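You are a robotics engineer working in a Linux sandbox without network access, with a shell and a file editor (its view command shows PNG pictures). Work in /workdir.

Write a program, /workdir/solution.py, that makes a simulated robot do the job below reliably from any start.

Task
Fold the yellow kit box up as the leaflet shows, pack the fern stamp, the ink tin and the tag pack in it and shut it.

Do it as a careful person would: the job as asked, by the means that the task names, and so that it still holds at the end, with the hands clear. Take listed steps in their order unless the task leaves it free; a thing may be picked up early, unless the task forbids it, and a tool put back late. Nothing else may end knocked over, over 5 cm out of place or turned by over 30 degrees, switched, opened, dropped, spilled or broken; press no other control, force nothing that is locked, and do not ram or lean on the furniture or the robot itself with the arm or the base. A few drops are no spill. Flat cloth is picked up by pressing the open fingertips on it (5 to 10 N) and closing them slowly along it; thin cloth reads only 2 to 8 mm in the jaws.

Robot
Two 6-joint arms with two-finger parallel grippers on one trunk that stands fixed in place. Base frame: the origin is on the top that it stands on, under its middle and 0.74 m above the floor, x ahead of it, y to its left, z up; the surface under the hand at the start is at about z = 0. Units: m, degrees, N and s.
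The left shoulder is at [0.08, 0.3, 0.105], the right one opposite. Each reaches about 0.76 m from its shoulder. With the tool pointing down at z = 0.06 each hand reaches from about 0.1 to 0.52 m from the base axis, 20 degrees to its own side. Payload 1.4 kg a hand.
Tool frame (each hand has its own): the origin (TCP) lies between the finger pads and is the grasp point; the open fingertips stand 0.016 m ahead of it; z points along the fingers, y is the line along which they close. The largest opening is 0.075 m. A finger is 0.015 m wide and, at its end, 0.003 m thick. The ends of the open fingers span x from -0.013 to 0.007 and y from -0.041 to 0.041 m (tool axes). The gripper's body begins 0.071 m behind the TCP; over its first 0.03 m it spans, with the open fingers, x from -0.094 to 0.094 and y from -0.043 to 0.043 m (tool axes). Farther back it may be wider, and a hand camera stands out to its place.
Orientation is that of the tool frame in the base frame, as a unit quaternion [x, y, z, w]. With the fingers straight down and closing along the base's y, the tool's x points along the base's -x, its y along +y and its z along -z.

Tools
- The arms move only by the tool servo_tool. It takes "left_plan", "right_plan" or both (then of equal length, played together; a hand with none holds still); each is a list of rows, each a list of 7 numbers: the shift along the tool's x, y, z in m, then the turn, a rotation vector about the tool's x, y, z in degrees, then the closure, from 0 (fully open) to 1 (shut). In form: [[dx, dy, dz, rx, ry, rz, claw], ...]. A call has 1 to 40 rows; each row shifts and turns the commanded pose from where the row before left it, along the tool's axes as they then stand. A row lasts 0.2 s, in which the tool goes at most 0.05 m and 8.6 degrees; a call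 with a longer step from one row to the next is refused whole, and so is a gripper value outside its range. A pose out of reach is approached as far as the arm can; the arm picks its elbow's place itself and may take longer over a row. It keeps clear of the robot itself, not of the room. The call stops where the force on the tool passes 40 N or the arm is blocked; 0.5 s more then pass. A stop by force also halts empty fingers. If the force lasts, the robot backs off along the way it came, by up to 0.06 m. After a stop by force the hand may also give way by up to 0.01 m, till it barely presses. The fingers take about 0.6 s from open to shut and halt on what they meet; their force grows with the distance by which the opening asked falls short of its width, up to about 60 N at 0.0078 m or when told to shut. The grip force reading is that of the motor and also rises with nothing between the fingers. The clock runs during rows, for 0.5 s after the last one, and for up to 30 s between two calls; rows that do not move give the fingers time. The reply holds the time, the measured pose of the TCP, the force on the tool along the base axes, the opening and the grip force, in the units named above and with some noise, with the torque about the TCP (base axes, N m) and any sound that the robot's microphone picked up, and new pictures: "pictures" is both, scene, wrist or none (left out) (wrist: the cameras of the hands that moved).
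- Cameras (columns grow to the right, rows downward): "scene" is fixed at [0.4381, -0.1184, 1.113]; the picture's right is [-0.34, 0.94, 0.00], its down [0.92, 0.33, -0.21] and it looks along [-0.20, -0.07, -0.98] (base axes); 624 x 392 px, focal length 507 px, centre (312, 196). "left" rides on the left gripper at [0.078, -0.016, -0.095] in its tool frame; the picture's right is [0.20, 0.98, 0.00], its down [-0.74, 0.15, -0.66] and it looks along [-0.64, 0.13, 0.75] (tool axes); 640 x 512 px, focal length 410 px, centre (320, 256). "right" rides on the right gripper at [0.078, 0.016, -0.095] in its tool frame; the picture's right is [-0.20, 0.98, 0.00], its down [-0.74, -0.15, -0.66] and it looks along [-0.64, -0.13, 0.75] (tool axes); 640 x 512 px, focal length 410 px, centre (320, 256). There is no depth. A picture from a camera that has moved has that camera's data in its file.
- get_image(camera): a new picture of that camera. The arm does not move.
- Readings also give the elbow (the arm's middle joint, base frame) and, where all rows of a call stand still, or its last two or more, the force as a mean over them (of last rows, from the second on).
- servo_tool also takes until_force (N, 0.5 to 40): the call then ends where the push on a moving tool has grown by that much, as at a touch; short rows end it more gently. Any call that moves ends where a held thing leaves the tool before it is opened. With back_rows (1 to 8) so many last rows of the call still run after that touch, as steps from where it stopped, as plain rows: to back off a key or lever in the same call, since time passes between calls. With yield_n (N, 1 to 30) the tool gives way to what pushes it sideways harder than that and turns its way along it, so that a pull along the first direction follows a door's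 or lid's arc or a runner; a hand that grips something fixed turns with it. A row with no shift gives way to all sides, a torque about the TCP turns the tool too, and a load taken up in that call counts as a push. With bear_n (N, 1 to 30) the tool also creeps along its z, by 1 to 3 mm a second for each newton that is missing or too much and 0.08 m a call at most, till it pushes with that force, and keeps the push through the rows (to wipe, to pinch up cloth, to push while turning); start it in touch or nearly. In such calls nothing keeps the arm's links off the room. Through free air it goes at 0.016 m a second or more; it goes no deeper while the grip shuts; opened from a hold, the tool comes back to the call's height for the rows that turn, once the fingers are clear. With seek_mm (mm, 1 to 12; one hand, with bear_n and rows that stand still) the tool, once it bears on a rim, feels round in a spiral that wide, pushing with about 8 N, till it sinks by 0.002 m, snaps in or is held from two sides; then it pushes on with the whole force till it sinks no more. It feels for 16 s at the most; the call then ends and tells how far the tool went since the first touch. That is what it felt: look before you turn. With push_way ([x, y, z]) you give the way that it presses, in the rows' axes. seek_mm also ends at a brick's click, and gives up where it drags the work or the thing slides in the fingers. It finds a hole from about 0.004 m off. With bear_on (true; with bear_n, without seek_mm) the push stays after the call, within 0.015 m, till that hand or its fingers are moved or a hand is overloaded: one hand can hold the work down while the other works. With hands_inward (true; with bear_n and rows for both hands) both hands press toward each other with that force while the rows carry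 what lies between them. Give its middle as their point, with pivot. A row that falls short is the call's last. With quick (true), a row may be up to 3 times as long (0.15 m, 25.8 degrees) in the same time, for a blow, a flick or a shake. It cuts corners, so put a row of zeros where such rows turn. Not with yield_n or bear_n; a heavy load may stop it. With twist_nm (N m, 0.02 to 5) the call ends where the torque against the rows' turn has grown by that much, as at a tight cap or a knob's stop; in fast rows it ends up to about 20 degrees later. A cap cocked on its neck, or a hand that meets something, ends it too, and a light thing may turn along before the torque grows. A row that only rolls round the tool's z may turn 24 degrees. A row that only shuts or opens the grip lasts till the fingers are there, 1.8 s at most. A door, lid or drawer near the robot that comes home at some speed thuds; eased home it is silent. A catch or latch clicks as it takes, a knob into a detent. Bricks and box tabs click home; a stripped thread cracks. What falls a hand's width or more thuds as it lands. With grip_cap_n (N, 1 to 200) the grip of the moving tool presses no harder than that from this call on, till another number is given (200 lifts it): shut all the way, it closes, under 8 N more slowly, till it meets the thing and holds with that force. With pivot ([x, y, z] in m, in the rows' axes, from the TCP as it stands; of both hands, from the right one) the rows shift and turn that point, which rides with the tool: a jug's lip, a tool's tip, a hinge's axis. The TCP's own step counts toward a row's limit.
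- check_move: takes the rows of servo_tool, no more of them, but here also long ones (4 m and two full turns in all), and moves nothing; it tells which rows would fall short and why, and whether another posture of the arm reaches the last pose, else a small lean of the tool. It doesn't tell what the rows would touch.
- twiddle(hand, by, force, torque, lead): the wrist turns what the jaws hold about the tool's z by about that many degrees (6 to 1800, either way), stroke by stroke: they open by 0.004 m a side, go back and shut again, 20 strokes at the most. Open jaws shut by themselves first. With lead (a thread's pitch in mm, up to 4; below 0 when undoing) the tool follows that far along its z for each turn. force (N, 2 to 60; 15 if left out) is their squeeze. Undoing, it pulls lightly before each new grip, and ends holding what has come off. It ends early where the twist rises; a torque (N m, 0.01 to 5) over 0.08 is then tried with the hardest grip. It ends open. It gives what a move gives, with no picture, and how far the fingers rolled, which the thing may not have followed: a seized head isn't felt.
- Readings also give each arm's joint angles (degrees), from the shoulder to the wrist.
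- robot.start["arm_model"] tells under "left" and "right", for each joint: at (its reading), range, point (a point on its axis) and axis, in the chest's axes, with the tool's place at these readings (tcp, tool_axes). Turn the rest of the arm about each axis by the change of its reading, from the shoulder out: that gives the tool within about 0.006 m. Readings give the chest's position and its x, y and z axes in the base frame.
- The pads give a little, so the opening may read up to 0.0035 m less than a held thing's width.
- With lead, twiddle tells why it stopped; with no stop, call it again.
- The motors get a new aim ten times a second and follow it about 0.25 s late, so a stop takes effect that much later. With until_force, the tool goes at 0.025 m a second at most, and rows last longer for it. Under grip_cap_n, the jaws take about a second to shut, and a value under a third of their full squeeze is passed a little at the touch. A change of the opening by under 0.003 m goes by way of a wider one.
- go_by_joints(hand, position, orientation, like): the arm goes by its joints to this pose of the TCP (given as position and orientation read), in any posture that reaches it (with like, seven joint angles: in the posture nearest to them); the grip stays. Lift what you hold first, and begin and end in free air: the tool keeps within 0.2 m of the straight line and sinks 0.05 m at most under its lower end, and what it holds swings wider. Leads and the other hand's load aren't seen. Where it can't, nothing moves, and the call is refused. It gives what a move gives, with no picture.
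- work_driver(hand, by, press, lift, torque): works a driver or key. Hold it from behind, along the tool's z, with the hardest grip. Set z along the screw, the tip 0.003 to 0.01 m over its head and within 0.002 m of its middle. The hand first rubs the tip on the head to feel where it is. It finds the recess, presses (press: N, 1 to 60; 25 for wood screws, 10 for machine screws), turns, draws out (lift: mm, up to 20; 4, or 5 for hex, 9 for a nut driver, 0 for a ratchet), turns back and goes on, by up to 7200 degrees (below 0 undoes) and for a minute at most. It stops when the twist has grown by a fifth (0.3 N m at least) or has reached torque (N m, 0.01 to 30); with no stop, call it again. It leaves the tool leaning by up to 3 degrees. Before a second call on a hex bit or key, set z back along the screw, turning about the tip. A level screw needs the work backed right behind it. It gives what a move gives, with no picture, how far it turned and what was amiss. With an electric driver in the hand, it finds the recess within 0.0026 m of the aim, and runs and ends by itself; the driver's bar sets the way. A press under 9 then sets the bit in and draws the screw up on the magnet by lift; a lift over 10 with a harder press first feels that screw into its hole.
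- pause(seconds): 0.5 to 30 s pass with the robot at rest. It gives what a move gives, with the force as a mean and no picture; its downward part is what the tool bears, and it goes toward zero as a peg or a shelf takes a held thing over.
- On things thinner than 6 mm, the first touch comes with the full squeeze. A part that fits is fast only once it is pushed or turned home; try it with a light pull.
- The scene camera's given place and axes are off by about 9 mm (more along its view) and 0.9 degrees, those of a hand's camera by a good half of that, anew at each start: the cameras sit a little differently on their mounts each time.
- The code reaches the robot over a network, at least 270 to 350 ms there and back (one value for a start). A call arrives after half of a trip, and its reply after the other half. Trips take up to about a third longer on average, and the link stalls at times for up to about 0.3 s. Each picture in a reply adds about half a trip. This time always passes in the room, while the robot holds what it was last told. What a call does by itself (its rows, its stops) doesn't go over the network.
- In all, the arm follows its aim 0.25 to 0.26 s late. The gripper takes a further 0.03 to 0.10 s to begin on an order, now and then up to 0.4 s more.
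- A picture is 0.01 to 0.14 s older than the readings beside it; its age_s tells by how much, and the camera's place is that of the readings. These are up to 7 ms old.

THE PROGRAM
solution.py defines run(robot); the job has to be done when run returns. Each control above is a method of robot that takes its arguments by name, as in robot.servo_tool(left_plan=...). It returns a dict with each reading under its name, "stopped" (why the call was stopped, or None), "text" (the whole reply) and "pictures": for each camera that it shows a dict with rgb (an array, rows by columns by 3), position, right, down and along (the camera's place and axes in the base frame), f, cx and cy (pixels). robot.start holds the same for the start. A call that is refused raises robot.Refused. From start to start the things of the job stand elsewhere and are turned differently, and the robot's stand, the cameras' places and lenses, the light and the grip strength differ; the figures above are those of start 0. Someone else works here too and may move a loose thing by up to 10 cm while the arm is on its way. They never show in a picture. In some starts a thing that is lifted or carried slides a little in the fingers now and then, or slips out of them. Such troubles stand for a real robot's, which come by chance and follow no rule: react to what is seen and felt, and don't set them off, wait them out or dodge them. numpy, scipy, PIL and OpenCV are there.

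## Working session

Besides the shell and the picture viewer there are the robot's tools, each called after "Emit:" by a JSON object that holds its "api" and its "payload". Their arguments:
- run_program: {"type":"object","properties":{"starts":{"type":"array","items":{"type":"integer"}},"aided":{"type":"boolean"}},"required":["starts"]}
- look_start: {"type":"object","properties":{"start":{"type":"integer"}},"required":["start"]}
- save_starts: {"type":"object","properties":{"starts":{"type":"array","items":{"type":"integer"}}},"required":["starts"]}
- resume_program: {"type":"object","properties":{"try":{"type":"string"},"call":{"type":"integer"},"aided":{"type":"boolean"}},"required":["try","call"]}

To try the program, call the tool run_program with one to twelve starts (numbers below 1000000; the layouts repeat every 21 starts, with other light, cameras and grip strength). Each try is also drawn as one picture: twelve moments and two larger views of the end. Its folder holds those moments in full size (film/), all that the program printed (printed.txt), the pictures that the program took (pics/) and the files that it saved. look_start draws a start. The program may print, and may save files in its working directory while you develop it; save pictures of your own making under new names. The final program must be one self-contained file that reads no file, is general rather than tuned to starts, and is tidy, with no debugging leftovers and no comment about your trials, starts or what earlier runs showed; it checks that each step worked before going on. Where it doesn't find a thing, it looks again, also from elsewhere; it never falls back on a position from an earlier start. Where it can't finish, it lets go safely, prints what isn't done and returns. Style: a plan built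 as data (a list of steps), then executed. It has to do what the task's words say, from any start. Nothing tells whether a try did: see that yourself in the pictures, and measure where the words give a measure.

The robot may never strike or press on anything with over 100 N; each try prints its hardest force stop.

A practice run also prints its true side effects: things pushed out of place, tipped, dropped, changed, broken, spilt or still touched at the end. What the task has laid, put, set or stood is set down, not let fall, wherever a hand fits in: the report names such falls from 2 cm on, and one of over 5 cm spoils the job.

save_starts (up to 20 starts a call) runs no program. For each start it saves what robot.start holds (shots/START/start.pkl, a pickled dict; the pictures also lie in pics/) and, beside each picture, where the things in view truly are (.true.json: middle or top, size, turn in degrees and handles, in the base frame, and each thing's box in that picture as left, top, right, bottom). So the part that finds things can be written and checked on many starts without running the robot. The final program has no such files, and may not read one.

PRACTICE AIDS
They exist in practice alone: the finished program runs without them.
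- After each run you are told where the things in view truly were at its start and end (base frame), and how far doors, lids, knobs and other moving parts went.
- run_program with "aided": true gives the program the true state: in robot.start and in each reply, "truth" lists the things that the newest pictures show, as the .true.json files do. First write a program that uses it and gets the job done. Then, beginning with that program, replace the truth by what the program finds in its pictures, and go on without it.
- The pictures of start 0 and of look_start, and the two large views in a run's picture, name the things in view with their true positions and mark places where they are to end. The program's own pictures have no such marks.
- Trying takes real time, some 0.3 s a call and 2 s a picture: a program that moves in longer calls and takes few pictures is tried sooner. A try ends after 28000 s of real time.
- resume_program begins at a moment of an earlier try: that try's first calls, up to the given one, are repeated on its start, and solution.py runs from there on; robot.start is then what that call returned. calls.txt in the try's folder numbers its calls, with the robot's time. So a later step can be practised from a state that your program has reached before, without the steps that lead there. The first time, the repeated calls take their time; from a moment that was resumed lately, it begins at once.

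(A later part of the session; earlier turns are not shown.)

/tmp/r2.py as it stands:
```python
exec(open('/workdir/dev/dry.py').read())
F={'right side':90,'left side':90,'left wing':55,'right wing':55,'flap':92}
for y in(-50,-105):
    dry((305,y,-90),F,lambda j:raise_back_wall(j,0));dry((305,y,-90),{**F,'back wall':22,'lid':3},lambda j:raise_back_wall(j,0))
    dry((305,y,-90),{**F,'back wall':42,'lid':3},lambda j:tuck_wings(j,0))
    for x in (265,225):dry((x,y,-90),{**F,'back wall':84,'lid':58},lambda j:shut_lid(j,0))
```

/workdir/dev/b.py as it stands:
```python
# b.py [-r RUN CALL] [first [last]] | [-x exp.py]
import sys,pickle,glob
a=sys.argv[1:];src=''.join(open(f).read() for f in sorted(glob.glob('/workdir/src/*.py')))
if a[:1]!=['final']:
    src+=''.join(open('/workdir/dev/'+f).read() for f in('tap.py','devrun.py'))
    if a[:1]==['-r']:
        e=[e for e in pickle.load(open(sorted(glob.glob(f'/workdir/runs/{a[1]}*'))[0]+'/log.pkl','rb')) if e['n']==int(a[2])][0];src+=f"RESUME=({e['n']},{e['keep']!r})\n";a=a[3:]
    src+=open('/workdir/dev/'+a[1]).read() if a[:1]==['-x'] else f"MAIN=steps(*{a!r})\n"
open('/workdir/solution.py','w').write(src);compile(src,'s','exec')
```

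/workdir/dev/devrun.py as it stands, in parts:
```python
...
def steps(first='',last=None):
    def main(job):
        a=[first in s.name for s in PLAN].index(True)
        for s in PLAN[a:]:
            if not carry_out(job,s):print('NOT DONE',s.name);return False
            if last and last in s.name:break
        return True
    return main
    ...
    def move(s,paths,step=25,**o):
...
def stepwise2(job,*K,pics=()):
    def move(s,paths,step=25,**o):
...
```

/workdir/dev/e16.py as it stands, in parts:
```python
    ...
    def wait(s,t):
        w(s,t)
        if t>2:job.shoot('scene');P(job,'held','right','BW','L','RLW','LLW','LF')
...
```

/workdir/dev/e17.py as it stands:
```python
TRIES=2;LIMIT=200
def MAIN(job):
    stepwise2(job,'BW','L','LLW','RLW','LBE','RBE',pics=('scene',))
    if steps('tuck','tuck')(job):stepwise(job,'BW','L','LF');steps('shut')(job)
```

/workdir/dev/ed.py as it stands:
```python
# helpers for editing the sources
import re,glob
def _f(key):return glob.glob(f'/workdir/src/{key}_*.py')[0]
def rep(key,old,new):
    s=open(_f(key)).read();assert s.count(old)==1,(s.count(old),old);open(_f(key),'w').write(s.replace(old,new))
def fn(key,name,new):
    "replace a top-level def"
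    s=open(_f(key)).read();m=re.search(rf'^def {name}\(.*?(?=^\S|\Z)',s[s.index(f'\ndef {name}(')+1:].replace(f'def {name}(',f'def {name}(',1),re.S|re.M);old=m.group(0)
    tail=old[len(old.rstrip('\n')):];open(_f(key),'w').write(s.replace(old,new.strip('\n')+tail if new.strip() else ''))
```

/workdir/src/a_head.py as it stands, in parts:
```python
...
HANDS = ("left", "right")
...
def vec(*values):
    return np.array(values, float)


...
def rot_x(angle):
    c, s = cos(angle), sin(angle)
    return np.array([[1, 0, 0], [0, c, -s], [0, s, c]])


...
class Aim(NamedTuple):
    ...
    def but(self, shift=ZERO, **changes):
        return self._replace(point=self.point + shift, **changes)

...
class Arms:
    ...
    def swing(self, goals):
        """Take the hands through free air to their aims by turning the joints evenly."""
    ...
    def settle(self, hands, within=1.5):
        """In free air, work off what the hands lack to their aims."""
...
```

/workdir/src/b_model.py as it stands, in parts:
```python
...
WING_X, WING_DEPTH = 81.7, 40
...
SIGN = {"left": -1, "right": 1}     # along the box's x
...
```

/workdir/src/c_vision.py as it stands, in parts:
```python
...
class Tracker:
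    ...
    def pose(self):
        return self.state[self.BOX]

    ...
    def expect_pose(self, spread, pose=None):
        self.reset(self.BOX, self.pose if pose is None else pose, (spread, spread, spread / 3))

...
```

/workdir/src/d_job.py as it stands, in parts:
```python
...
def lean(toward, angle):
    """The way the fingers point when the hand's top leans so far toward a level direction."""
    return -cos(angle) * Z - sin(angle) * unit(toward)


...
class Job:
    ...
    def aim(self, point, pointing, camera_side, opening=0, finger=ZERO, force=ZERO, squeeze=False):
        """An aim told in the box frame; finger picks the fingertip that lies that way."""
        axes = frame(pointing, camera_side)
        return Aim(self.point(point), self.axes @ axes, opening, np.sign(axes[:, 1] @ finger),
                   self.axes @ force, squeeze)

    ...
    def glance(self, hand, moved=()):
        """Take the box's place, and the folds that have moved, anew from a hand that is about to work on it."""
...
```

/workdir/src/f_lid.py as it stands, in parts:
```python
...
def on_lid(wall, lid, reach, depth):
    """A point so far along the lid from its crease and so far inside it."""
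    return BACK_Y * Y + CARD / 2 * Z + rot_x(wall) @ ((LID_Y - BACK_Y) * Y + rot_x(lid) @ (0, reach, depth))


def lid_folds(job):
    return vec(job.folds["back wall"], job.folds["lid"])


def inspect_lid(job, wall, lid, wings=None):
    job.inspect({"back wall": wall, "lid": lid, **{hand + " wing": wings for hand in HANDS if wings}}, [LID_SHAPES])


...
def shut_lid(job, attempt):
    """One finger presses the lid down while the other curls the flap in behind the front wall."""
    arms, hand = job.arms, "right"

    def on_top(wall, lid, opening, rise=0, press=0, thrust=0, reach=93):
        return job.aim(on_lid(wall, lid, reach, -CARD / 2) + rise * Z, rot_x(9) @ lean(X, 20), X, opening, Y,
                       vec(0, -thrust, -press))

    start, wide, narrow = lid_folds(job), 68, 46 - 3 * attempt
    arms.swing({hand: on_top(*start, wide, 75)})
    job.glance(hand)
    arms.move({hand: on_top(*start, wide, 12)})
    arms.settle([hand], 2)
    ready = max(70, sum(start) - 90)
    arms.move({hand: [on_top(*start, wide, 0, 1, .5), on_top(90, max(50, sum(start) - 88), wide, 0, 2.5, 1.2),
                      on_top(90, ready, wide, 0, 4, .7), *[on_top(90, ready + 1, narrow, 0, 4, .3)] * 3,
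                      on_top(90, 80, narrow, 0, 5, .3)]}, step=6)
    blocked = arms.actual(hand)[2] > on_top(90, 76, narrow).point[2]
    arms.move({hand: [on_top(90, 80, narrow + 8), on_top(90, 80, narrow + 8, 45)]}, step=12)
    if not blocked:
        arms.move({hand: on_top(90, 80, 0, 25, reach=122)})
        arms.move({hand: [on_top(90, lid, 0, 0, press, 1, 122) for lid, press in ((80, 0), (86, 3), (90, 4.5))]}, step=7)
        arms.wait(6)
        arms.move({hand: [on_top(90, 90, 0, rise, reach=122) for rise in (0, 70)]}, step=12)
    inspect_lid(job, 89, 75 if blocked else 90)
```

```bash
cd /workdir; ./o | cut -c1-150 | head -70
```

```text
runs/079_start10
== @613 tuck the wings in [0m]
   @615 see1 0.69 -4.4,-2.1,0.1
   @616 see1 0.75 -5.2,-8.1,-0.1
#618 |-112,177,119 r,d 106,17 lag 1,-4,-4 |122,170,123 r,d 103,25 lag -2,3,-9 box 279,-45,-90 BW=43 L=0 LLW=69 RLW=62 LBE=91 RBE=88
#621 |-99,171,115 r,d 98,18 lag 3,1,-0 |102,174,114 r,d 100,15 lag 0,-2,0 box 280,-46,-90 BW=43 L=0 LLW=70 RLW=63 LBE=91 RBE=88
#623 |-84,170,117 r,d 99,22 lag -2,2,-1 |86,174,116 r,d 101,19 lag 3,-2,-0 box 279,-47,-90 BW=42 L=0 LLW=96 RLW=85 LBE=91 RBE=88
#625 |-84,150,129 r,d 98,24 lag -3,3,2 |86,157,129 r,d 101,19 lag 3,-4,3 box 275,-47,-90 BW=50 L=0 LLW=97 RLW=86 LBE=91 RBE=88
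#627 |-81,128,142 r,d 99,25 lag -4,1,1 |83,135,140 r,d 101,19 lag 4,-3,3 box 272,-45,-91 BW=59 L=1 LLW=101 RLW=92 LBE=91 RBE=88
#629 |-63,106,151 r,d 98,46 lag -13,3,-3 |84,127,148 r,d 104,26 lag 10,-3,1 box 258,-29,-95 BW=60 L=2 LLW=70 RLW=88 LBE=91 RBE=88
#631 |-57,105,156 r,d 102,48 lag -17,-4,-8 |83,125,149 r,d 105,27 lag 10,-1,-1 box 231,-23,-98 BW=60 L=2 LLW=70 RLW=101 LBE=91 RBE=88
#633 |-12,79,155 r,d 55,113 lag -36,-2,-11 |88,90,154 r,d 63,105 lag 32,-5,-10 box 229,-8,-93 BW=41 L=0 LLW=69 RLW=63 LBE=91 RBE=88
#635 |-11,55,150 r,d 34,125 lag -36,-3,-14 |89,68,147 r,d 42,114 lag 32,-7,-11 box 229,-8,-93 BW=41 L=0 LLW=69 RLW=63 LBE=91 RBE=88
#637 |-10,35,140 r,d 13,131 lag -36,-4,-13 |90,46,139 r,d 20,123 lag 33,-7,-12 box 229,-8,-93 BW=41 L=0 LLW=69 RLW=63 LBE=91 RBE=88
#639 |-9,19,130 r,d -6,134 lag -36,-5,-15 |91,29,127 r,d -0,125 lag 32,-7,-12 box 229,-8,-93 BW=41 L=0 LLW=69 RLW=63 LBE=91 RBE=88
#641 |-8,6,119 r,d -23,135 lag -37,-6,-18 |92,16,115 r,d -19,125 lag 32,-8,-13 box 229,-8,-93 BW=41 L=0 LLW=69 RLW=63 LBE=91 RBE=88
#643 |-7,-3,104 r,d -40,129 lag -37,-7,-18 |92,6,99 r,d -36,120 lag 32,-8,-13 box 229,-8,-93 BW=41 L=0 LLW=69 RLW=63 LBE=91 RBE=88
#646 |-45,-12,91 r,d -55,126 lag -1,2,-4 |124,2,89 r,d -46,115 lag 2,-3,-2 box 229,-8,-93 BW=41 L=0 LLW=69 RLW=63 LBE=91 RBE=88
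#648 |-70,-11,92 r,d -54,126 lag -1,-0,-3 |150,3,91 r,d -44,116 lag 2,-2,-2 box 229,-8,-93 BW=41 L=0 LLW=69 RLW=63 LBE=91 RBE=88
#650 |-97,10,115 r,d -23,129 lag -0,1,-3 |174,28,112 r,d -12,115 lag 1,-3,0 box 229,-8,-93 BW=41 L=0 LLW=69 RLW=63 LBE=91 RBE=88
   @655 see3 0.93 -1.5,-3.4,-0.2 BW~40 L~2 LLW~68 RLW~64
   @657 see1 0.85 -4.0,-0.1,0.8 RLW~64
   @658 see1 0.68 -4.3,-6.1,-0.6 RLW~64
#660 |-109,176,111 r,d 99,17 lag -2,2,1 |118,178,111 r,d 100,15 lag 1,-2,1 box 229,-8,-93 BW=41 L=0 LLW=69 RLW=63 LBE=91 RBE=88
#663 |-99,179,113 r,d 102,17 lag 3,-1,-1 |102,179,113 r,d 102,17 lag 0,-2,-1 box 229,-8,-93 BW=41 L=0 LLW=70 RLW=63 LBE=91 RBE=88
#665 |-85,178,115 r,d 102,20 lag 0,0,-1 |85,177,116 r,d 103,21 lag 6,-1,-3 box 228,-8,-93 BW=41 L=-0 LLW=94 RLW=88 LBE=91 RBE=88
#667 |-84,158,130 r,d 103,20 lag -1,-1,-0 |86,156,131 r,d 103,22 lag 4,-2,-1 box 227,-8,-93 BW=50 L=-0 LLW=95 RLW=88 LBE=91 RBE=88
#669 |-84,133,143 r,d 103,22 lag -3,-2,-1 |82,134,143 r,d 103,21 lag 4,-2,-1 box 225,-8,-94 BW=59 L=1 LLW=97 RLW=93 LBE=91 RBE=88
#671 |-80,110,152 r,d 104,25 lag -3,-3,-3 |81,113,151 r,d 104,21 lag 6,-5,-2 box 220,-6,-94 BW=66 L=3 LLW=107 RLW=95 LBE=91 RBE=88
#673 |-60,89,157 r,d 101,50 lag -14,-6,-8 |77,101,155 r,d 103,38 lag 17,-2,-6 box 207,11,-99 BW=64 L=3 LLW=70 RLW=106 LBE=91 RBE=88
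#675 |-41,60,157 r,d 40,129 lag -31,-9,-13 |63,72,157 r,d 49,121 lag 33,-6,-12 box 206,10,-99 BW=40 L=-0 LLW=70 RLW=63 LBE=91 RBE=88
#677 |-39,35,152 r,d 17,141 lag -30,-9,-14 |64,47,151 r,d 26,133 lag 34,-6,-13 box 206,10,-99 BW=40 L=-0 LLW=70 RLW=63 LBE=91 RBE=88
#679 |-36,13,142 r,d -6,148 lag -31,-9,-14 |65,26,143 r,d 5,140 lag 36,-7,-15 box 206,10,-99 BW=40 L=-0 LLW=70 RLW=63 LBE=91 RBE=88
#681 |-35,-3,133 r,d -24,152 lag -30,-11,-17 |66,10,133 r,d -14,143 lag 36,-8,-16 box 206,10,-99 BW=40 L=-0 LLW=70 RLW=63 LBE=91 RBE=88
#683 |-31,-17,120 r,d -43,150 lag -33,-12,-18 |65,-5,120 r,d -34,143 lag 39,-8,-18 box 206,10,-99 BW=40 L=-0 LLW=70 RLW=63 LBE=91 RBE=88
#685 |-30,-27,104 r,d -61,145 lag -33,-13,-18 |65,-16,105 r,d -51,138 lag 40,-8,-19 box 206,10,-99 BW=40 L=-0 LLW=70 RLW=63 LBE=91 RBE=88
#688 |-65,-39,91 r,d -78,142 lag -0,-1,-3 |103,-21,90 r,d -65,131 lag 4,-2,-3 box 206,10,-99 BW=40 L=-0 LLW=70 RLW=63 LBE=91 RBE=88
#690 |-90,-41,92 r,d -79,145 lag -0,-0,-3 |130,-19,90 r,d -63,129 lag 2,-1,-1 box 206,10,-99 BW=40 L=-0 LLW=70 RLW=63 LBE=91 RBE=88
#692 |-119,-21,114 r,d -50,149 lag 1,1,-2 |153,7,112 r,d -30,129 lag 1,-2,-0 box 206,10,-99 BW=40 L=-0 LLW=70 RLW=63 LBE=91 RBE=88
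   @697 see3 0.95 -1.8,-3.3,-0.4 BW~39 L~1 LLW~69 RLW~63
NOT DONE tuck the wings in
== @697 end t=1337.8
```

```bash
cd /workdir; cat > /tmp/e.py <<'E'
exec(open('/workdir/dev/ed.py').read())
fn('f','tuck_wings','''
def tuck_wings(job, attempt):
    """Draw the lid down between the backs of the fingers, which press its wings in; their spring then holds it."""
    arms = job.arms

    def beside(folds, drag=0, gap=0, squeeze=7):
        reach = np.interp(sum(folds), (70, 105), (116, 108))
        point = on_lid(*folds, reach, 0) - 22 * Z - drag * Y
        return {hand: job.aim(point + (WING_X + 3 + gap) * SIGN[hand] * X, lean(SIGN[hand] * X, 17), -Y,
                              force=-squeeze * SIGN[hand] * X) for hand in HANDS}

    def follow(*stages, step=25):
        arms.move({hand: [stage[hand] for stage in stages] for hand in HANDS}, step)

    arms.swing(beside(lid_folds(job), 0, 60, 0))
    for hand in HANDS:
        job.glance(hand)
    start = lid_folds(job)
    upright = vec(90, start[1] + 4)
    way = [*np.linspace(start, upright, 6)[1:], *np.linspace(upright, (90, 58), 6)[1:]]
    drags = 0, 0, 2, 6, 11, 16, 20, 23, 25, 25      # the box is dragged along, which keeps its back wall up
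    follow(beside(start, 0, 30, 0))
    arms.settle(HANDS, 2)
    follow(beside(start, 0, 4, 0), beside(start), step=6)
    follow(*map(beside, way, drags), step=7)
    arms.wait(3)
    job.tracker.expect_pose(10, vec(*job.point(-drags[-1] * Y)[:2], job.tracker.pose[2]))
    follow(beside((90, 57), 0, 2, 0), beside((90, 56), 0, 25, 0), beside((80, 50), 0, 50, 0), step=12)
    inspect_lid(job, 84, 58, 87)
''')
E
python3 /tmp/e.py; python3 /tmp/r2.py | grep -v "raise\|FAIL"; sed -i 's/TRIES=2/TRIES=1/' dev/e17.py; python3 dev/b.py -r 077_start10 613 -x e17.py
```

```text
 (305, -50, -90) 
 (305, -50, -90) tuck_wings leanl -8 ; tuck_wings leanr -6 ; follow leanl -12 ; follow leanr -6 
 (265, -50, -90) stand_back camr 106 
 (225, -50, -90) shut_lid arms 38 lfingroot-rfingroot; stand_back camr 95 
 (305, -105, -90) tuck_wings leanl -12 ; tuck_wings leanr -6 ; follow leanl -18 ; follow leanr -6 
 (265, -105, -90) stand_back camr 79 
 (225, -105, -90) shut_lid arms 38 lfingroot-rfingroot; shut_lid camr 110 ; stand_back camr 60 
```

Emit:
{"api": "resume_program", "payload": {"try": "077_start10", "call": 613, "aided": true}}

```text
start 10: the program ran to its end; ended at 1285 s after 42 calls; force stops 0; side effects: none; picture: runs/080_start10/film.png
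truly, at the start (base frame, m): yellow kit box middle [0.278, -0.139, 0.002], turned -22.0 degrees; fern stamp middle [0.402, -0.389, 0.015], turned 90.0 degrees; yellow kit box inside top [0.279, -0.138, 0.003], turned -22.0 degrees; ink tin middle [0.314, -0.389, 0.015], turned 90.0 degrees; tag pack middle [0.226, -0.389, 0.015], turned 90.0 degrees; yellow t-shirt middle [0.3, 0.284, 0.032], its own corners (two of the hem, then the upper outer ends) [[0.332, 0.262, 0.001], [0.332, 0.282, 0.003], [0.284, 0.374, 0.001], [0.364, 0.222, 0.006]], the middle of its top edge [0.189, 0.25, 0.004], 21% lying open; yellow kit box right front ear middle [0.342, -0.276, 0.002], turned to -0.0 degrees (shut 90.0, open 0.0); yellow kit box right side middle [0.381, -0.181, 0.002], turned to 0.0 degrees (shut 90.0, open 0.0); goods board middle [0.314, -0.389, 0.003], turned 90.0 degrees; yellow kit box lid flap middle [0.387, 0.126, 0.002], turned to 0.0 degrees (shut 90.0, open 0.0); yellow kit box front wall middle [0.24, -0.233, 0.002], turned to -0.0 degrees (shut 90.0, open 0.0); yellow kit box wall top middle [0.23, -0.258, 0.002], turned to -0.0 degrees (shut 90.0, open 0.0); yellow kit box inner wall middle [0.22, -0.283, 0.002], turned to 0.0 degrees (shut 90.0, open 0.0); yellow kit box right back ear middle [0.419, -0.088, 0.002], turned to 0.0 degrees (shut 90.0, open 0.0); orange t-shirt middle [0.325, -0.544, 0.032], its own corners (two of the hem, then the upper outer ends) [[0.293, -0.522, 0.001], [0.293, -0.542, 0.003], [0.341, -0.634, 0.001], [0.261, -0.482, 0.006]], the middle of its top edge [0.436, -0.51, 0.004], 21% lying open; yellow kit box left lid wing middle [0.261, 0.083, 0.002], turned to 0.0 degrees (shut 90.0, open 0.0)
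truly, at the end (base frame, m): yellow kit box middle [0.13, -0.049, 0.002], turned -89.0 degrees; fern stamp middle [0.137, -0.01, 0.012], turned 91.0 degrees; yellow kit box inside top [0.132, -0.049, 0.003], turned -89.0 degrees; ink tin middle [0.163, -0.081, 0.012], turned 91.0 degrees; tag pack middle [0.108, -0.081, 0.012], turned 90.0 degrees; yellow kit box right lid wing middle [0.269, -0.136, 0.092], turned to 62.7 degrees (shut 90.0, open 0.0); yellow kit box left lid wing middle [0.263, 0.042, 0.092], turned to 69.4 degrees (shut 90.0, open 0.0); yellow kit box right side middle [0.132, -0.136, 0.026], turned to 90.3 degrees (shut 90.0, open 0.0); yellow kit box right back ear middle [0.206, -0.107, 0.025], turned to 87.9 degrees (shut 90.0, open 0.0); yellow kit box lid flap middle [0.289, -0.045, 0.154], turned to 96.6 degrees (shut 90.0, open 0.0); yellow kit box lid middle [0.28, -0.046, 0.083], turned to 48.3 degrees (shut 90.0, open 0.0); yellow kit box left back ear middle [0.201, 0.012, 0.026], turned to 91.1 degrees (shut 90.0, open 0.0); yellow kit box left side middle [0.128, 0.037, 0.026], turned to 89.6 degrees (shut 90.0, open 0.0); yellow t-shirt middle [0.3, 0.284, 0.032], its own corners (two of the hem, then the upper outer ends) [[0.332, 0.262, 0.001], [0.332, 0.282, 0.003], [0.284, 0.374, 0.001], [0.364, 0.222, 0.006]], the middle of its top edge [0.189, 0.25, 0.004], 21% lying open; yellow kit box wall top middle [0.056, -0.051, 0.049], turned to 92.4 degrees (shut 90.0, open 0.0); yellow kit box back wall middle [0.229, -0.047, 0.009], turned to 18.7 degrees (shut 90.0, open 0.0)
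truly, parts that move: yellow kit box right front ear turns from 90 (shut) to 0 (open) degrees: -0 at the start, -0 to -0 on the way, -0 at the end; yellow kit box right side turns from 90 (shut) to 0 (open) degrees: 0 at the start, 0 to 90.3 on the way, 90.3 at the end; yellow kit box lid flap turns from 90 (shut) to 0 (open) degrees: 0 at the start, 0 to 96.7 on the way, 96.6 at the end; yellow kit box front wall turns from 90 (shut) to 0 (open) degrees: -0 at the start, -0 to 89.4 on the way, 89.4 at the end; yellow kit box wall top turns from 90 (shut) to 0 (open) degrees: -0 at the start, -0 to 92.8 on the way, 92.4 at the end; yellow kit box inner wall turns from 90 (shut) to 0 (open) degrees: 0 at the start, 0 to 86.7 on the way, 86.7 at the end; yellow kit box right back ear turns from 90 (shut) to 0 (open) degrees: 0 at the start, 0 to 88 on the way, 87.9 at the end; yellow kit box left lid wing turns from 90 (shut) to 0 (open) degrees: 0 at the start, 0 to 93 on the way, 69.4 at the end
```

```bash
cd /workdir; ./o | cut -c1-150 | head -70
```

```text
runs/080_start10
== @613 tuck the wings in [0m]
   @615 see1 0.86 -4.9,-3.0,0.6
   @616 see1 0.82 -4.8,-6.0,0.1
#618 |-115,198,95 r,d 104,-15 lag 1,-3,-4 |116,193,100 r,d 104,-7 lag -1,3,-10 box 279,-45,-90 BW=43 L=0 LLW=69 RLW=62 LBE=91 RBE=88
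#621 |-94,195,90 r,d 99,-16 lag 4,0,-0 |91,199,90 r,d 102,-18 lag -3,-4,-0 box 279,-46,-90 BW=43 L=0 LLW=70 RLW=63 LBE=91 RBE=88
#623 |-83,197,91 r,d 101,-13 lag -3,2,-1 |78,200,91 r,d 104,-15 lag 5,-4,-1 box 277,-50,-89 BW=41 L=1 LLW=88 RLW=92 LBE=91 RBE=88
#625 |-83,193,106 r,d 108,7 lag -3,5,5 |78,197,108 r,d 112,6 lag 5,-7,3 box 258,-57,-87 BW=41 L=-3 LLW=89 RLW=91 LBE=91 RBE=88
#627 |-85,188,123 r,d 113,35 lag -2,4,3 |77,193,124 r,d 117,34 lag 5,-7,2 box 237,-55,-88 BW=38 L=-4 LLW=90 RLW=92 LBE=91 RBE=88
#629 |-89,184,134 r,d 113,54 lag -2,1,2 |75,191,136 r,d 120,52 lag 3,-5,-0 box 210,-52,-90 BW=36 L=-4 LLW=93 RLW=91 LBE=91 RBE=88
#631 |-87,182,140 r,d 114,58 lag -2,3,-0 |78,187,140 r,d 119,56 lag 3,-6,-1 box 179,-53,-89 BW=36 L=-4 LLW=92 RLW=92 LBE=91 RBE=88
#633 |-89,182,137 r,d 115,51 lag -1,1,-0 |76,187,140 r,d 121,51 lag 4,-6,-3 box 146,-54,-89 BW=38 L=-4 LLW=93 RLW=91 LBE=91 RBE=88
#635 |-87,174,133 r,d 113,28 lag -1,-3,-2 |78,178,134 r,d 117,26 lag 3,-10,-3 box 135,-53,-89 BW=47 L=-4 LLW=92 RLW=91 LBE=91 RBE=88
#637 |-88,158,125 r,d 100,-6 lag -1,-3,-1 |77,162,127 r,d 104,-8 lag 3,-10,-3 box 129,-53,-89 BW=60 L=-3 LLW=92 RLW=90 LBE=91 RBE=88
#639 |-84,151,128 r,d 98,-7 lag -4,-14,-14 |81,154,125 r,d 97,-12 lag 0,-20,-11 box 128,-52,-89 BW=61 L=2 LLW=85 RLW=93 LBE=91 RBE=88
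#641 |-84,148,119 r,d 97,-7 lag -5,-27,-18 |82,148,116 r,d 94,-8 lag -1,-30,-15 box 128,-52,-89 BW=31 L=45 LLW=82 RLW=92 LBE=91 RBE=88
#643 |-83,129,95 r,d 93,-6 lag -4,-20,-10 |83,122,90 r,d 89,2 lag -2,-15,-5 box 128,-51,-89 BW=0 L=90 LLW=82 RLW=86 LBE=91 RBE=88
#646 |-90,114,92 r,d 80,43 lag 3,-5,-5 |90,112,90 r,d 77,44 lag -3,-8,-3 box 130,-50,-88 BW=0 L=68 LLW=70 RLW=63 LBE=91 RBE=88
#648 |-110,111,91 r,d 64,39 lag -1,-2,-2 |108,113,93 r,d 67,38 lag 0,-6,-5 box 130,-49,-89 BW=19 L=48 LLW=69 RLW=63 LBE=91 RBE=88
#650 |-135,140,111 r,d 94,20 lag -0,-2,-1 |135,140,113 r,d 95,20 lag -1,-6,-3 box 130,-49,-89 BW=19 L=48 LLW=69 RLW=63 LBE=91 RBE=88
   @655 see3 0.19 119.2,-2.0,-0.9 BW~66(19) L~60(48) LLW~87(69) RLW~87(63)
   @655 see3 0.20 119.2,-2.0,-0.9 BW~60(19) L~66(48) LLW~68 RLW~62
   @655 see3 0.17 89.0,-8.0,-0.9 BW~84(19) L~30(48) LLW~87(69) RLW~87(63)
   @655 see3 0.92 -2.9,-4.1,0.3 BW~18 L~48 LLW~68 RLW~62
NOT DONE tuck the wings in
== @655 end t=1283.6
```

```bash
cd /workdir; cat > /tmp/e.py <<'E'
exec(open('/workdir/dev/ed.py').read())
rep('f','''        reach = np.interp(sum(folds), (70, 105), (116, 108))
        point = on_lid(*folds, reach, 0) - 22 * Z - drag * Y
        return {hand: job.aim(point + (WING_X + 3 + gap) * SIGN[hand] * X, lean(SIGN[hand] * X, 17), -Y,
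                              force=-squeeze * SIGN[hand] * X) for hand in HANDS}
''','''        tilt = rot_x(np.clip(sum(folds) - 38, 5, 55))
        point = on_lid(*folds, np.interp(sum(folds), (75, 110), (112, 106)), 0) - tilt @ (18 * Z) - drag * Y
        return {hand: job.aim(point + (WING_X + 3 + gap) * SIGN[hand] * X, tilt @ lean(SIGN[hand] * X, 15), -Y,
                              force=-squeeze * SIGN[hand] * X) for hand in HANDS}
''')
rep('f','drags = 0, 0, 2, 6, 11, 16, 20, 23, 25, 25 ','drags = 0, 1, 3, 6, 10, 14, 17, 19, 20, 20 ')
rep('f',"beside((80, 50), 0, 50, 0), step=12)","beside((90, 56), 0, 50, 0),\n           beside((50, 0), 130, 60, 0), step=12)")
E
python3 /tmp/e.py; sed -i 's/(-50,-105)/(-50,-70)/' /tmp/r2.py; python3 /tmp/r2.py | grep -v "raise\|FAIL"; python3 dev/b.py -r 077_start10 613 -x e17.py
```

```text
 (305, -50, -90) 
 (305, -50, -90) tuck_wings leanl -3 ; follow leanl -6 
 (265, -50, -90) stand_back camr 106 
 (225, -50, -90) shut_lid arms 38 lfingroot-rfingroot; stand_back camr 95 
 (305, -70, -90) 
 (305, -70, -90) tuck_wings leanl -6 ; follow leanl -10 
 (265, -70, -90) stand_back camr 93 
 (225, -70, -90) shut_lid arms 38 lfingroot-rfingroot; stand_back camr 80 
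```

Emit:
{"api": "resume_program", "payload": {"try": "077_start10", "call": 613, "aided": true}}

```text
start 10: the program ran to its end; ended at 1289 s after 45 calls; force stops 0; side effects: none; picture: runs/081_start10/film.png
truly, at the start (base frame, m): yellow kit box middle [0.278, -0.139, 0.002], turned -22.0 degrees; fern stamp middle [0.402, -0.389, 0.015], turned 90.0 degrees; yellow kit box inside top [0.279, -0.138, 0.003], turned -22.0 degrees; ink tin middle [0.314, -0.389, 0.015], turned 90.0 degrees; tag pack middle [0.226, -0.389, 0.015], turned 90.0 degrees; yellow t-shirt middle [0.3, 0.284, 0.032], its own corners (two of the hem, then the upper outer ends) [[0.332, 0.262, 0.001], [0.332, 0.282, 0.003], [0.284, 0.374, 0.001], [0.364, 0.222, 0.006]], the middle of its top edge [0.189, 0.25, 0.004], 21% lying open; yellow kit box right front ear middle [0.342, -0.276, 0.002], turned to -0.0 degrees (shut 90.0, open 0.0); yellow kit box right side middle [0.381, -0.181, 0.002], turned to 0.0 degrees (shut 90.0, open 0.0); goods board middle [0.314, -0.389, 0.003], turned 90.0 degrees; yellow kit box lid flap middle [0.387, 0.126, 0.002], turned to 0.0 degrees (shut 90.0, open 0.0); yellow kit box front wall middle [0.24, -0.233, 0.002], turned to -0.0 degrees (shut 90.0, open 0.0); yellow kit box wall top middle [0.23, -0.258, 0.002], turned to -0.0 degrees (shut 90.0, open 0.0); yellow kit box inner wall middle [0.22, -0.283, 0.002], turned to 0.0 degrees (shut 90.0, open 0.0); yellow kit box right back ear middle [0.419, -0.088, 0.002], turned to 0.0 degrees (shut 90.0, open 0.0); orange t-shirt middle [0.325, -0.544, 0.032], its own corners (two of the hem, then the upper outer ends) [[0.293, -0.522, 0.001], [0.293, -0.542,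 0.003], [0.341, -0.634, 0.001], [0.261, -0.482, 0.006]], the middle of its top edge [0.436, -0.51, 0.004], 21% lying open; yellow kit box left lid wing middle [0.261, 0.083, 0.002], turned to 0.0 degrees (shut 90.0, open 0.0)
truly, at the end (base frame, m): yellow kit box middle [0.225, -0.048, 0.002], turned -88.0 degrees; fern stamp middle [0.231, -0.01, 0.012], turned 92.0 degrees; yellow kit box inside top [0.226, -0.048, 0.003], turned -88.0 degrees; ink tin middle [0.258, -0.08, 0.012], turned 91.0 degrees; tag pack middle [0.202, -0.081, 0.012], turned 91.0 degrees; yellow kit box right side middle [0.227, -0.135, 0.026], turned to 89.7 degrees (shut 90.0, open 0.0); yellow kit box right front ear middle [0.153, -0.108, 0.026], turned to 89.6 degrees (shut 90.0, open 0.0); yellow kit box left lid wing middle [0.333, 0.043, 0.113], turned to 69.5 degrees (shut 90.0, open 0.0); yellow kit box wall top middle [0.151, -0.051, 0.049], turned to 92.7 degrees (shut 90.0, open 0.0); yellow kit box right lid wing middle [0.34, -0.135, 0.112], turned to 62.7 degrees (shut 90.0, open 0.0); yellow kit box left side middle [0.222, 0.038, 0.026], turned to 89.5 degrees (shut 90.0, open 0.0); yellow kit box inner wall middle [0.155, -0.051, 0.026], turned to 86.4 degrees (shut 90.0, open 0.0); yellow kit box front wall middle [0.148, -0.051, 0.026], turned to 89.4 degrees (shut 90.0, open 0.0); yellow kit box right back ear middle [0.3, -0.106, 0.026], turned to 88.5 degrees (shut 90.0, open 0.0); yellow kit box left front ear middle [0.149, 0.007, 0.026], turned to 89.6 degrees (shut 90.0, open 0.0); yellow t-shirt middle [0.3, 0.284, 0.032], its own corners (two of the hem, then the upper outer ends) [[0.332, 0.262, 0.001], [0.332, 0.282, 0.003], [0.284, 0.374, 0.001], [0.364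, 0.222, 0.006]], the middle of its top edge [0.189, 0.25, 0.004], 21% lying open
truly, parts that move: yellow kit box right front ear turns from 90 (shut) to 0 (open) degrees: -0 at the start, -0 to 89.6 on the way, 89.6 at the end; yellow kit box right side turns from 90 (shut) to 0 (open) degrees: 0 at the start, 0 to 90.3 on the way, 89.7 at the end; yellow kit box lid flap turns from 90 (shut) to 0 (open) degrees: 0 at the start, 0 to 96.7 on the way, 96.6 at the end; yellow kit box front wall turns from 90 (shut) to 0 (open) degrees: -0 at the start, -0 to 89.4 on the way, 89.4 at the end; yellow kit box wall top turns from 90 (shut) to 0 (open) degrees: -0 at the start, -0 to 92.8 on the way, 92.7 at the end; yellow kit box inner wall turns from 90 (shut) to 0 (open) degrees: 0 at the start, 0 to 86.4 on the way, 86.4 at the end; yellow kit box right back ear turns from 90 (shut) to 0 (open) degrees: 0 at the start, 0 to 88.8 on the way, 88.5 at the end; yellow kit box left lid wing turns from 90 (shut) to 0 (open) degrees: 0 at the start, 0 to 94.9 on the way, 69.5 at the end
```

```bash
cd /workdir; ./o | cut -c1-150 | head -70
```

```text
runs/081_start10
== @613 tuck the wings in [0m]
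   @615 see1 0.86 -5.0,-2.8,0.7
   @616 see1 0.83 -4.8,-6.4,0.1
#618 |-114,198,96 r,d 105,-14 lag 1,-4,-4 |117,192,102 r,d 105,-6 lag -1,2,-10 box 279,-45,-90 BW=43 L=0 LLW=69 RLW=62 LBE=91 RBE=88
#622 |-95,196,92 r,d 101,-13 lag 6,-1,-0 |95,199,91 r,d 103,-16 lag -7,-4,0 box 278,-46,-90 BW=42 L=0 LLW=76 RLW=67 LBE=91 RBE=88
#624 |-80,197,94 r,d 103,-10 lag -1,5,-2 |84,200,91 r,d 104,-13 lag 4,-3,0 box 273,-49,-88 BW=41 L=-1 LLW=90 RLW=94 LBE=91 RBE=88
#626 |-83,183,110 r,d 103,-10 lag 0,6,2 |82,187,111 r,d 107,-12 lag 4,-3,1 box 268,-51,-88 BW=49 L=-0 LLW=94 RLW=94 LBE=91 RBE=88
#628 |-85,162,128 r,d 104,-9 lag -0,6,1 |82,166,130 r,d 108,-12 lag 3,-4,-1 box 266,-52,-88 BW=59 L=1 LLW=93 RLW=95 LBE=91 RBE=88
#630 |-84,141,141 r,d 105,-9 lag -1,6,-0 |83,144,144 r,d 109,-11 lag 1,-2,-3 box 260,-52,-88 BW=67 L=2 LLW=93 RLW=95 LBE=91 RBE=88
#632 |-85,119,149 r,d 104,-13 lag -1,4,-2 |83,121,152 r,d 108,-14 lag 1,-3,-5 box 254,-51,-88 BW=75 L=5 LLW=92 RLW=96 LBE=91 RBE=89
#634 |-84,104,153 r,d 105,2 lag 1,3,-6 |84,106,156 r,d 109,1 lag 2,-4,-9 box 239,-48,-88 BW=75 L=5 LLW=92 RLW=95 LBE=91 RBE=89
#636 |-86,96,153 r,d 105,11 lag 1,-3,-12 |83,100,157 r,d 109,8 lag 2,-10,-16 box 229,-48,-89 BW=75 L=4 LLW=92 RLW=95 LBE=91 RBE=89
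#638 |-85,86,154 r,d 103,-12 lag 1,-6,-20 |85,88,157 r,d 107,-14 lag 1,-14,-24 box 224,-48,-88 BW=88 L=4 LLW=92 RLW=95 LBE=91 RBE=89
#640 |-85,74,153 r,d 102,-12 lag 1,-12,-29 |84,75,156 r,d 105,-13 lag 1,-18,-32 box 224,-48,-88 BW=90 L=7 LLW=92 RLW=96 LBE=91 RBE=89
#642 |-85,63,151 r,d 101,-11 lag -0,-15,-40 |84,64,151 r,d 101,-12 lag 0,-22,-40 box 224,-48,-88 BW=90 L=13 LLW=92 RLW=96 LBE=91 RBE=89
#644 |-85,51,132 r,d 96,-11 lag -0,-16,-36 |84,50,130 r,d 95,-8 lag -0,-20,-34 box 225,-48,-88 BW=66 L=57 LLW=95 RLW=100 LBE=91 RBE=89
#645 tuck_wings t1275  L=59  
#647 |-90,41,113 r,d 86,6 lag 2,-5,-16 |91,39,109 r,d 84,10 lag -6,-9,-11 box 225,-49,-88 BW=66 L=59 LLW=86 RLW=86 LBE=91 RBE=89
#649 |-104,37,111 r,d 55,89 lag -6,1,-12 |108,34,106 r,d 50,91 lag 1,-3,-8 box 225,-48,-88 BW=46 L=30 LLW=70 RLW=63 LBE=92 RBE=88
#651 |-129,40,112 r,d 56,86 lag -6,-1,-13 |134,32,104 r,d 47,92 lag 0,-2,-5 box 225,-48,-88 BW=46 L=30 LLW=70 RLW=63 LBE=92 RBE=88
#653 |-141,89,112 r,d 68,39 lag -2,0,-5 |147,83,108 r,d 63,43 lag -1,-4,-1 box 225,-48,-88 BW=46 L=30 LLW=70 RLW=63 LBE=92 RBE=88
   @658 see3 0.78 -1.7,-4.9,0.2 BW~35(46) L~44(30) LLW~69 RLW~72(63)
NOT DONE tuck the wings in
== @658 end t=1287.8
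```

```bash
cd /workdir; cat > /tmp/e.py <<'E'
exec(open('/workdir/dev/ed.py').read())
rep('f','(75, 110), (112, 106))','(65, 95), (112, 102))')
rep('f','drags = 0, 1, 3, 6, 10, 14, 17, 19, 20, 20 ','drags = 0, 0, 0, 0, 4, 26, 44, 52, 55, 55 ')
E
python3 /tmp/e.py; python3 dev/b.py -r 077_start10 613 -x e17.py
```

```text
(no output)
```

Emit:
{"api": "resume_program", "payload": {"try": "077_start10", "call": 613, "aided": true}}

```text
start 10: the program ran to its end; ended at 1337 s after 69 calls; force stops 0; side effects: none; picture: runs/082_start10/film.png
truly, at the start (base frame, m): yellow kit box middle [0.278, -0.139, 0.002], turned -22.0 degrees; fern stamp middle [0.402, -0.389, 0.015], turned 90.0 degrees; yellow kit box inside top [0.279, -0.138, 0.003], turned -22.0 degrees; ink tin middle [0.314, -0.389, 0.015], turned 90.0 degrees; tag pack middle [0.226, -0.389, 0.015], turned 90.0 degrees; yellow t-shirt middle [0.3, 0.284, 0.032], its own corners (two of the hem, then the upper outer ends) [[0.332, 0.262, 0.001], [0.332, 0.282, 0.003], [0.284, 0.374, 0.001], [0.364, 0.222, 0.006]], the middle of its top edge [0.189, 0.25, 0.004], 21% lying open; yellow kit box right front ear middle [0.342, -0.276, 0.002], turned to -0.0 degrees (shut 90.0, open 0.0); yellow kit box right side middle [0.381, -0.181, 0.002], turned to 0.0 degrees (shut 90.0, open 0.0); goods board middle [0.314, -0.389, 0.003], turned 90.0 degrees; yellow kit box lid flap middle [0.387, 0.126, 0.002], turned to 0.0 degrees (shut 90.0, open 0.0); yellow kit box front wall middle [0.24, -0.233, 0.002], turned to -0.0 degrees (shut 90.0, open 0.0); yellow kit box wall top middle [0.23, -0.258, 0.002], turned to -0.0 degrees (shut 90.0, open 0.0); yellow kit box inner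 wall middle [0.22, -0.283, 0.002], turned to 0.0 degrees (shut 90.0, open 0.0); yellow kit box right back ear middle [0.419, -0.088, 0.002], turned to 0.0 degrees (shut 90.0, open 0.0); orange t-shirt middle [0.325, -0.544, 0.032], its own corners (two of the hem, then the upper outer ends) [[0.293, -0.522, 0.001], [0.293, -0.542, 0.003], [0.341, -0.634, 0.001], [0.261, -0.482, 0.006]], the middle of its top edge [0.436, -0.51, 0.004], 21% lying open; yellow kit box left lid wing middle [0.261, 0.083, 0.002], turned to 0.0 degrees (shut 90.0, open 0.0)
truly, at the end (base frame, m): yellow kit box middle [0.221, -0.049, 0.002], turned -89.0 degrees; yellow kit box inside top [0.222, -0.049, 0.003], turned -89.0 degrees; yellow kit box right side middle [0.222, -0.135, 0.026], turned to 90.0 degrees (shut 90.0, open 0.0); yellow kit box right lid wing middle [0.224, -0.132, 0.028], turned to 87.8 degrees (shut 90.0, open 0.0); yellow kit box right front ear middle [0.148, -0.107, 0.026], turned to 89.6 degrees (shut 90.0, open 0.0); yellow kit box wall top middle [0.147, -0.05, 0.049], turned to 92.7 degrees (shut 90.0, open 0.0); yellow kit box left side middle [0.219, 0.038, 0.026], turned to 89.5 degrees (shut 90.0, open 0.0); yellow kit box left lid wing middle [0.222, 0.034, 0.028], turned to 87.8 degrees (shut 90.0, open 0.0); yellow kit box lid middle [0.225, -0.049, 0.046], turned to 92.3 degrees (shut 90.0, open 0.0); yellow kit box inner wall middle [0.151, -0.05, 0.026], turned to 86.4 degrees (shut 90.0, open 0.0); yellow kit box front wall middle [0.144, -0.05, 0.026], turned to 89.4 degrees (shut 90.0, open 0.0); yellow kit box lid flap middle [0.157, -0.05, 0.023], turned to 96.8 degrees (shut 90.0, open 0.0); yellow t-shirt middle [0.3, 0.284, 0.032],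 its own corners (two of the hem, then the upper outer ends) [[0.332, 0.262, 0.001], [0.332, 0.282, 0.003], [0.284, 0.374, 0.001], [0.364, 0.222, 0.006]], the middle of its top edge [0.189, 0.25, 0.004], 21% lying open; yellow kit box left front ear middle [0.146, 0.007, 0.026], turned to 89.6 degrees (shut 90.0, open 0.0); yellow kit box back wall middle [0.297, -0.048, 0.026], turned to 90.5 degrees (shut 90.0, open 0.0); goods board middle [0.314, -0.389, 0.003], turned 90.0 degrees
truly, parts that move: yellow kit box right front ear turns from 90 (shut) to 0 (open) degrees: -0 at the start, -0 to 89.6 on the way, 89.6 at the end; yellow kit box right side turns from 90 (shut) to 0 (open) degrees: 0 at the start, 0 to 90.3 on the way, 90 at the end; yellow kit box lid flap turns from 90 (shut) to 0 (open) degrees: 0 at the start, 0 to 112.7 on the way, 96.8 at the end; yellow kit box front wall turns from 90 (shut) to 0 (open) degrees: -0 at the start, -0 to 89.4 on the way, 89.4 at the end; yellow kit box wall top turns from 90 (shut) to 0 (open) degrees: -0 at the start, -0 to 92.8 on the way, 92.7 at the end; yellow kit box inner wall turns from 90 (shut) to 0 (open) degrees: 0 at the start, 0 to 86.4 on the way, 86.4 at the end; yellow kit box right back ear turns from 90 (shut) to 0 (open) degrees: 0 at the start, 0 to 88.7 on the way, 88.7 at the end; yellow kit box left lid wing turns from 90 (shut) to 0 (open) degrees: 0 at the start, 0 to 93.4 on the way, 87.8 at the end
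```

```bash
cd /workdir; ./o 6 | sed 's/ LBE.*//' | cut -c1-130 | head -70
```

```text
runs/082_start10
#624 |-84,198,92 r,d 103,-12 lag -1,2,-1 |79,198,93 r,d 103,-12 lag 5,-0,-1 box 274,-50,-89 BW=41 L=-0 LLW=92 RLW=92
#626 |-84,185,110 r,d 104,-12 lag -0,4,3 |82,184,110 r,d 104,-11 lag 3,0,2 box 268,-52,-88 BW=49 L=0 LLW=93 RLW=94
#628 |-85,165,129 r,d 106,-9 lag -1,5,0 |82,164,129 r,d 106,-9 lag 2,0,0 box 265,-53,-88 BW=58 L=1 LLW=93 RLW=94
#630 |-85,144,141 r,d 106,-13 lag -0,5,-3 |82,143,140 r,d 105,-12 lag 2,-3,-2 box 262,-54,-87 BW=66 L=4 LLW=92 RLW=95
#632 |-85,121,150 r,d 106,-13 lag -1,2,-8 |83,120,150 r,d 106,-12 lag 0,-6,-8 box 262,-54,-87 BW=74 L=6 LLW=90 RLW=96
#634 |-86,100,155 r,d 107,11 lag -1,-2,-14 |83,99,154 r,d 106,11 lag -0,-11,-14 box 257,-53,-87 BW=74 L=5 LLW=90 RLW=96
#636 |-85,93,156 r,d 106,18 lag -1,-7,-19 |84,92,155 r,d 105,19 lag -0,-11,-18 box 227,-50,-88 BW=74 L=4 LLW=91 RLW=95
#638 |-85,62,152 r,d 103,-12 lag -2,-10,-22 |84,61,151 r,d 102,-10 lag -2,-14,-21 box 226,-50,-88 BW=90 L=14 LLW=91 RLW=96
#640 |-85,36,142 r,d 100,-10 lag -2,-7,-22 |84,34,138 r,d 97,-7 lag -2,-11,-18 box 226,-50,-88 BW=90 L=28 LLW=90 RLW=97
#642 |-86,21,131 r,d 98,-8 lag -2,-7,-23 |84,18,126 r,d 95,-3 lag -2,-11,-18 box 226,-50,-88 BW=90 L=38 LLW=89 RLW=98
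#644 |-86,7,114 r,d 95,-7 lag -3,-6,-21 |82,2,101 r,d 92,6 lag -0,-3,-7 box 226,-50,-89 BW=88 L=55 LLW=87 RLW=106
#647 |-90,8,111 r,d 92,-8 lag -1,-6,-15 |87,1,98 r,d 91,7 lag -4,-2,-3 box 226,-50,-89 BW=88 L=56 LLW=87 RLW=88
#649 |-108,2,106 r,d 95,1 lag -4,0,-10 |107,1,102 r,d 93,5 lag 1,-2,-5 box 227,-49,-89 BW=88 L=55 LLW=87 RLW=88
#651 |-134,1,105 r,d 94,2 lag -3,2,-8 |130,-1,103 r,d 94,5 lag 2,-1,-6 box 227,-49,-89 BW=88 L=55 LLW=87 RLW=88
#653 |-144,51,109 r,d 57,-31 lag -3,-2,-2 |142,44,108 r,d 62,-26 lag 1,1,-1 box 227,-49,-89 BW=88 L=55 LLW=87 RLW=88
   @658 see3 0.88 -2.7,-4.2,-0.3 BW~84(88) L~60(55) LLW~85 RLW~87
== @658 shut the lid [2m]
   @660 see1 0.73 -3.7,1.7,-1.0
#661 t1300  act -5.0,5.3,119.7 lag 3,-2,-2 z -19,9 F -1,0,1 w67.8 g0 box 227,-49,-89 BW=87.6 L=55.4 LF=96.6
#664 t1304  act -4.0,2.8,110.1 lag 2,0,-5 z -20,9 F -1,1,1 w67.8 g1 box 227,-49,-89 BW=88.0 L=55.4 LF=96.6
#665 t1306  act -2.8,-3.5,104.1 lag 0,3,-1 z -20,8 F 0,1,1 w67.8 g1 box 223,-50,-89 BW=90.5 L=57.1 LF=96.6
#666 t1308  act -2.5,-13.0,84.5 lag -0,3,-1 z -20,8 F -0,2,2 w67.8 g0 box 223,-50,-89 BW=90.5 L=71.0 LF=96.6
#667 t1310  act -1.4,-15.0,80.2 lag -1,9,1 z -19,7 F 1,-3,3 w50.2 g1 box 218,-50,-89 BW=90.3 L=74.3 LF=112.7
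#668 t1312  act -1.7,-16.7,70.0 lag -1,6,-2 z -19,8 F -1,-2,7 w51.2 g7 box 219,-50,-89 BW=86.5 L=84.0 LF=108.7
#669 t1313  act -4.3,-13.3,73.4 lag 2,0,-6 z -20,9 F 0,1,1 w54.4 g0 box 221,-49,-89 BW=86.5 L=84.2 LF=101.9
#670 t1315  act -3.2,-13.6,116.2 lag 1,1,-4 z -20,9 F -0,1,-1 w54.4 g0 box 221,-49,-89 BW=86.5 L=84.1 LF=96.9
#671 t1317  act -2.7,-43.2,102.7 lag 0,2,-5 z -20,9 F -1,0,1 w18.6 g0 box 221,-49,-89 BW=86.5 L=84.1 LF=96.9
#672 t1318  act -2.0,-47.0,76.9 lag -0,5,-4 z -20,8 F 0,0,2 w0.0 g3 box 221,-49,-89 BW=86.6 L=84.4 LF=96.8
#673 t1320  act -1.7,-51.8,60.3 lag -1,9,-0 z -20,7 F -0,-0,2 w0.0 g3 box 221,-49,-89 BW=90.0 L=88.6 LF=96.8
#674 t1321  act -1.3,-52.3,51.0 lag -1,9,0 z -19,7 F -1,1,3 w0.0 g3 box 221,-49,-89 BW=90.5 L=92.3 LF=96.7
#676 t1329  act -2.3,-46.4,54.6 lag -0,3,-3 z -20,8 F 1,0,1 w0.0 g3 box 221,-49,-89 BW=90.5 L=92.3 LF=96.8
#677 t1331  act -1.6,-45.3,126.1 lag -1,2,-5 z -20,9 F 0,-0,-2 w0.0 g3 box 221,-49,-89 BW=90.5 L=92.3 LF=96.8
   @682 see3 0.85 -0.7,-5.1,-0.0 BW~88(90) L~94 LLW~77(88)
== @682 end t=1335.5
```

```bash
cd /workdir; cat > /tmp/e.py <<'E'
exec(open('/workdir/dev/ed.py').read())
fn('f','tuck_wings','''
def tuck_wings(job, attempt):
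    """Draw the lid down between the backs of the fingers, which press its wings in; their spring then holds it."""
    arms = job.arms

    def beside(folds, drag=0, gap=0, effort=1):
        slope, aims = sum(folds), {}
        tilt = rot_x(np.clip(slope - 38, 5, 55))
        point = on_lid(*folds, np.interp(slope, (65, 95), (112, 103)), 0) - tilt @ (18 * Z) - drag * Y
        press = np.interp(slope, (62, 80, 115, 148), (0, 3, 3, 1))
        for hand in HANDS:
            out = SIGN[hand] * X
            aims[hand] = job.aim(point + (WING_X + 3 + gap) * out, tilt @ lean(out, 15), -Y,
                                 force=-effort * (7 * out + press * Z))
        return aims

    def follow(*stages, step=25):
        arms.move({hand: [stage[hand] for stage in stages] for hand in HANDS}, step)

    arms.swing(beside(lid_folds(job), 0, 60, 0))
    for hand in HANDS:
        job.glance(hand)
    start = lid_folds(job)
    upright = vec(90, start[1] + 4)
    way = [*np.linspace(start, upright, 6)[1:], *np.linspace(upright, (90, 58), 6)[1:]]
    drags = 0, 0, 0, 0, 3, 22, 40, 50, 55, 55       # the box is dragged along, which keeps its back wall up
    follow(beside(start, 0, 30, 0))
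    arms.settle(HANDS, 2)
    follow(beside(start, 0, 4, 0), beside(start, 0, 0, .8), step=6)
    follow(*map(beside, way, drags), step=7)
    arms.wait(3)
    job.tracker.expect_pose(10, vec(*job.point(-drags[-1] * Y)[:2], job.tracker.pose[2]))
    follow(*[beside((90, 57), 0, gap, 0) for gap in (2, 50)], beside((50, 0), 130, 60, 0), step=12)
    inspect_lid(job, 87, 58, 87)
''')
rep('f','''    inspect_lid(job, 89, 75 if blocked else 90)''','''    arms.move({hand: arms.aim[hand].but(job.axes @ (0, 60, 20))})
    inspect_lid(job, 89, 75 if blocked else 90)''')
E
python3 /tmp/e.py; python3 /tmp/r2.py | grep -v "raise\|FAIL"; cat > dev/e17.py <<'E'
TRIES=1;LIMIT=200
def MAIN(job):
    stepwise2(job,'BW','L','LLW','RLW',pics=('scene',));steps('tuck','tuck')(job)
E
python3 dev/b.py -r 077_start10 613 -x e17.py
```

```text
 (305, -50, -90) 
 (305, -50, -90) tuck_wings leanl -3 ; follow leanl -6 
 (265, -50, -90) shut_lid arms 41 lfingroot-rfingroot
 (225, -50, -90) shut_lid arms 38 lfingroot-rfingroot
 (305, -70, -90) 
 (305, -70, -90) tuck_wings leanl -6 ; follow leanl -10 
 (265, -70, -90) shut_lid arms 41 lfingroot-rfingroot
 (225, -70, -90) shut_lid arms 38 lfingroot-rfingroot
```

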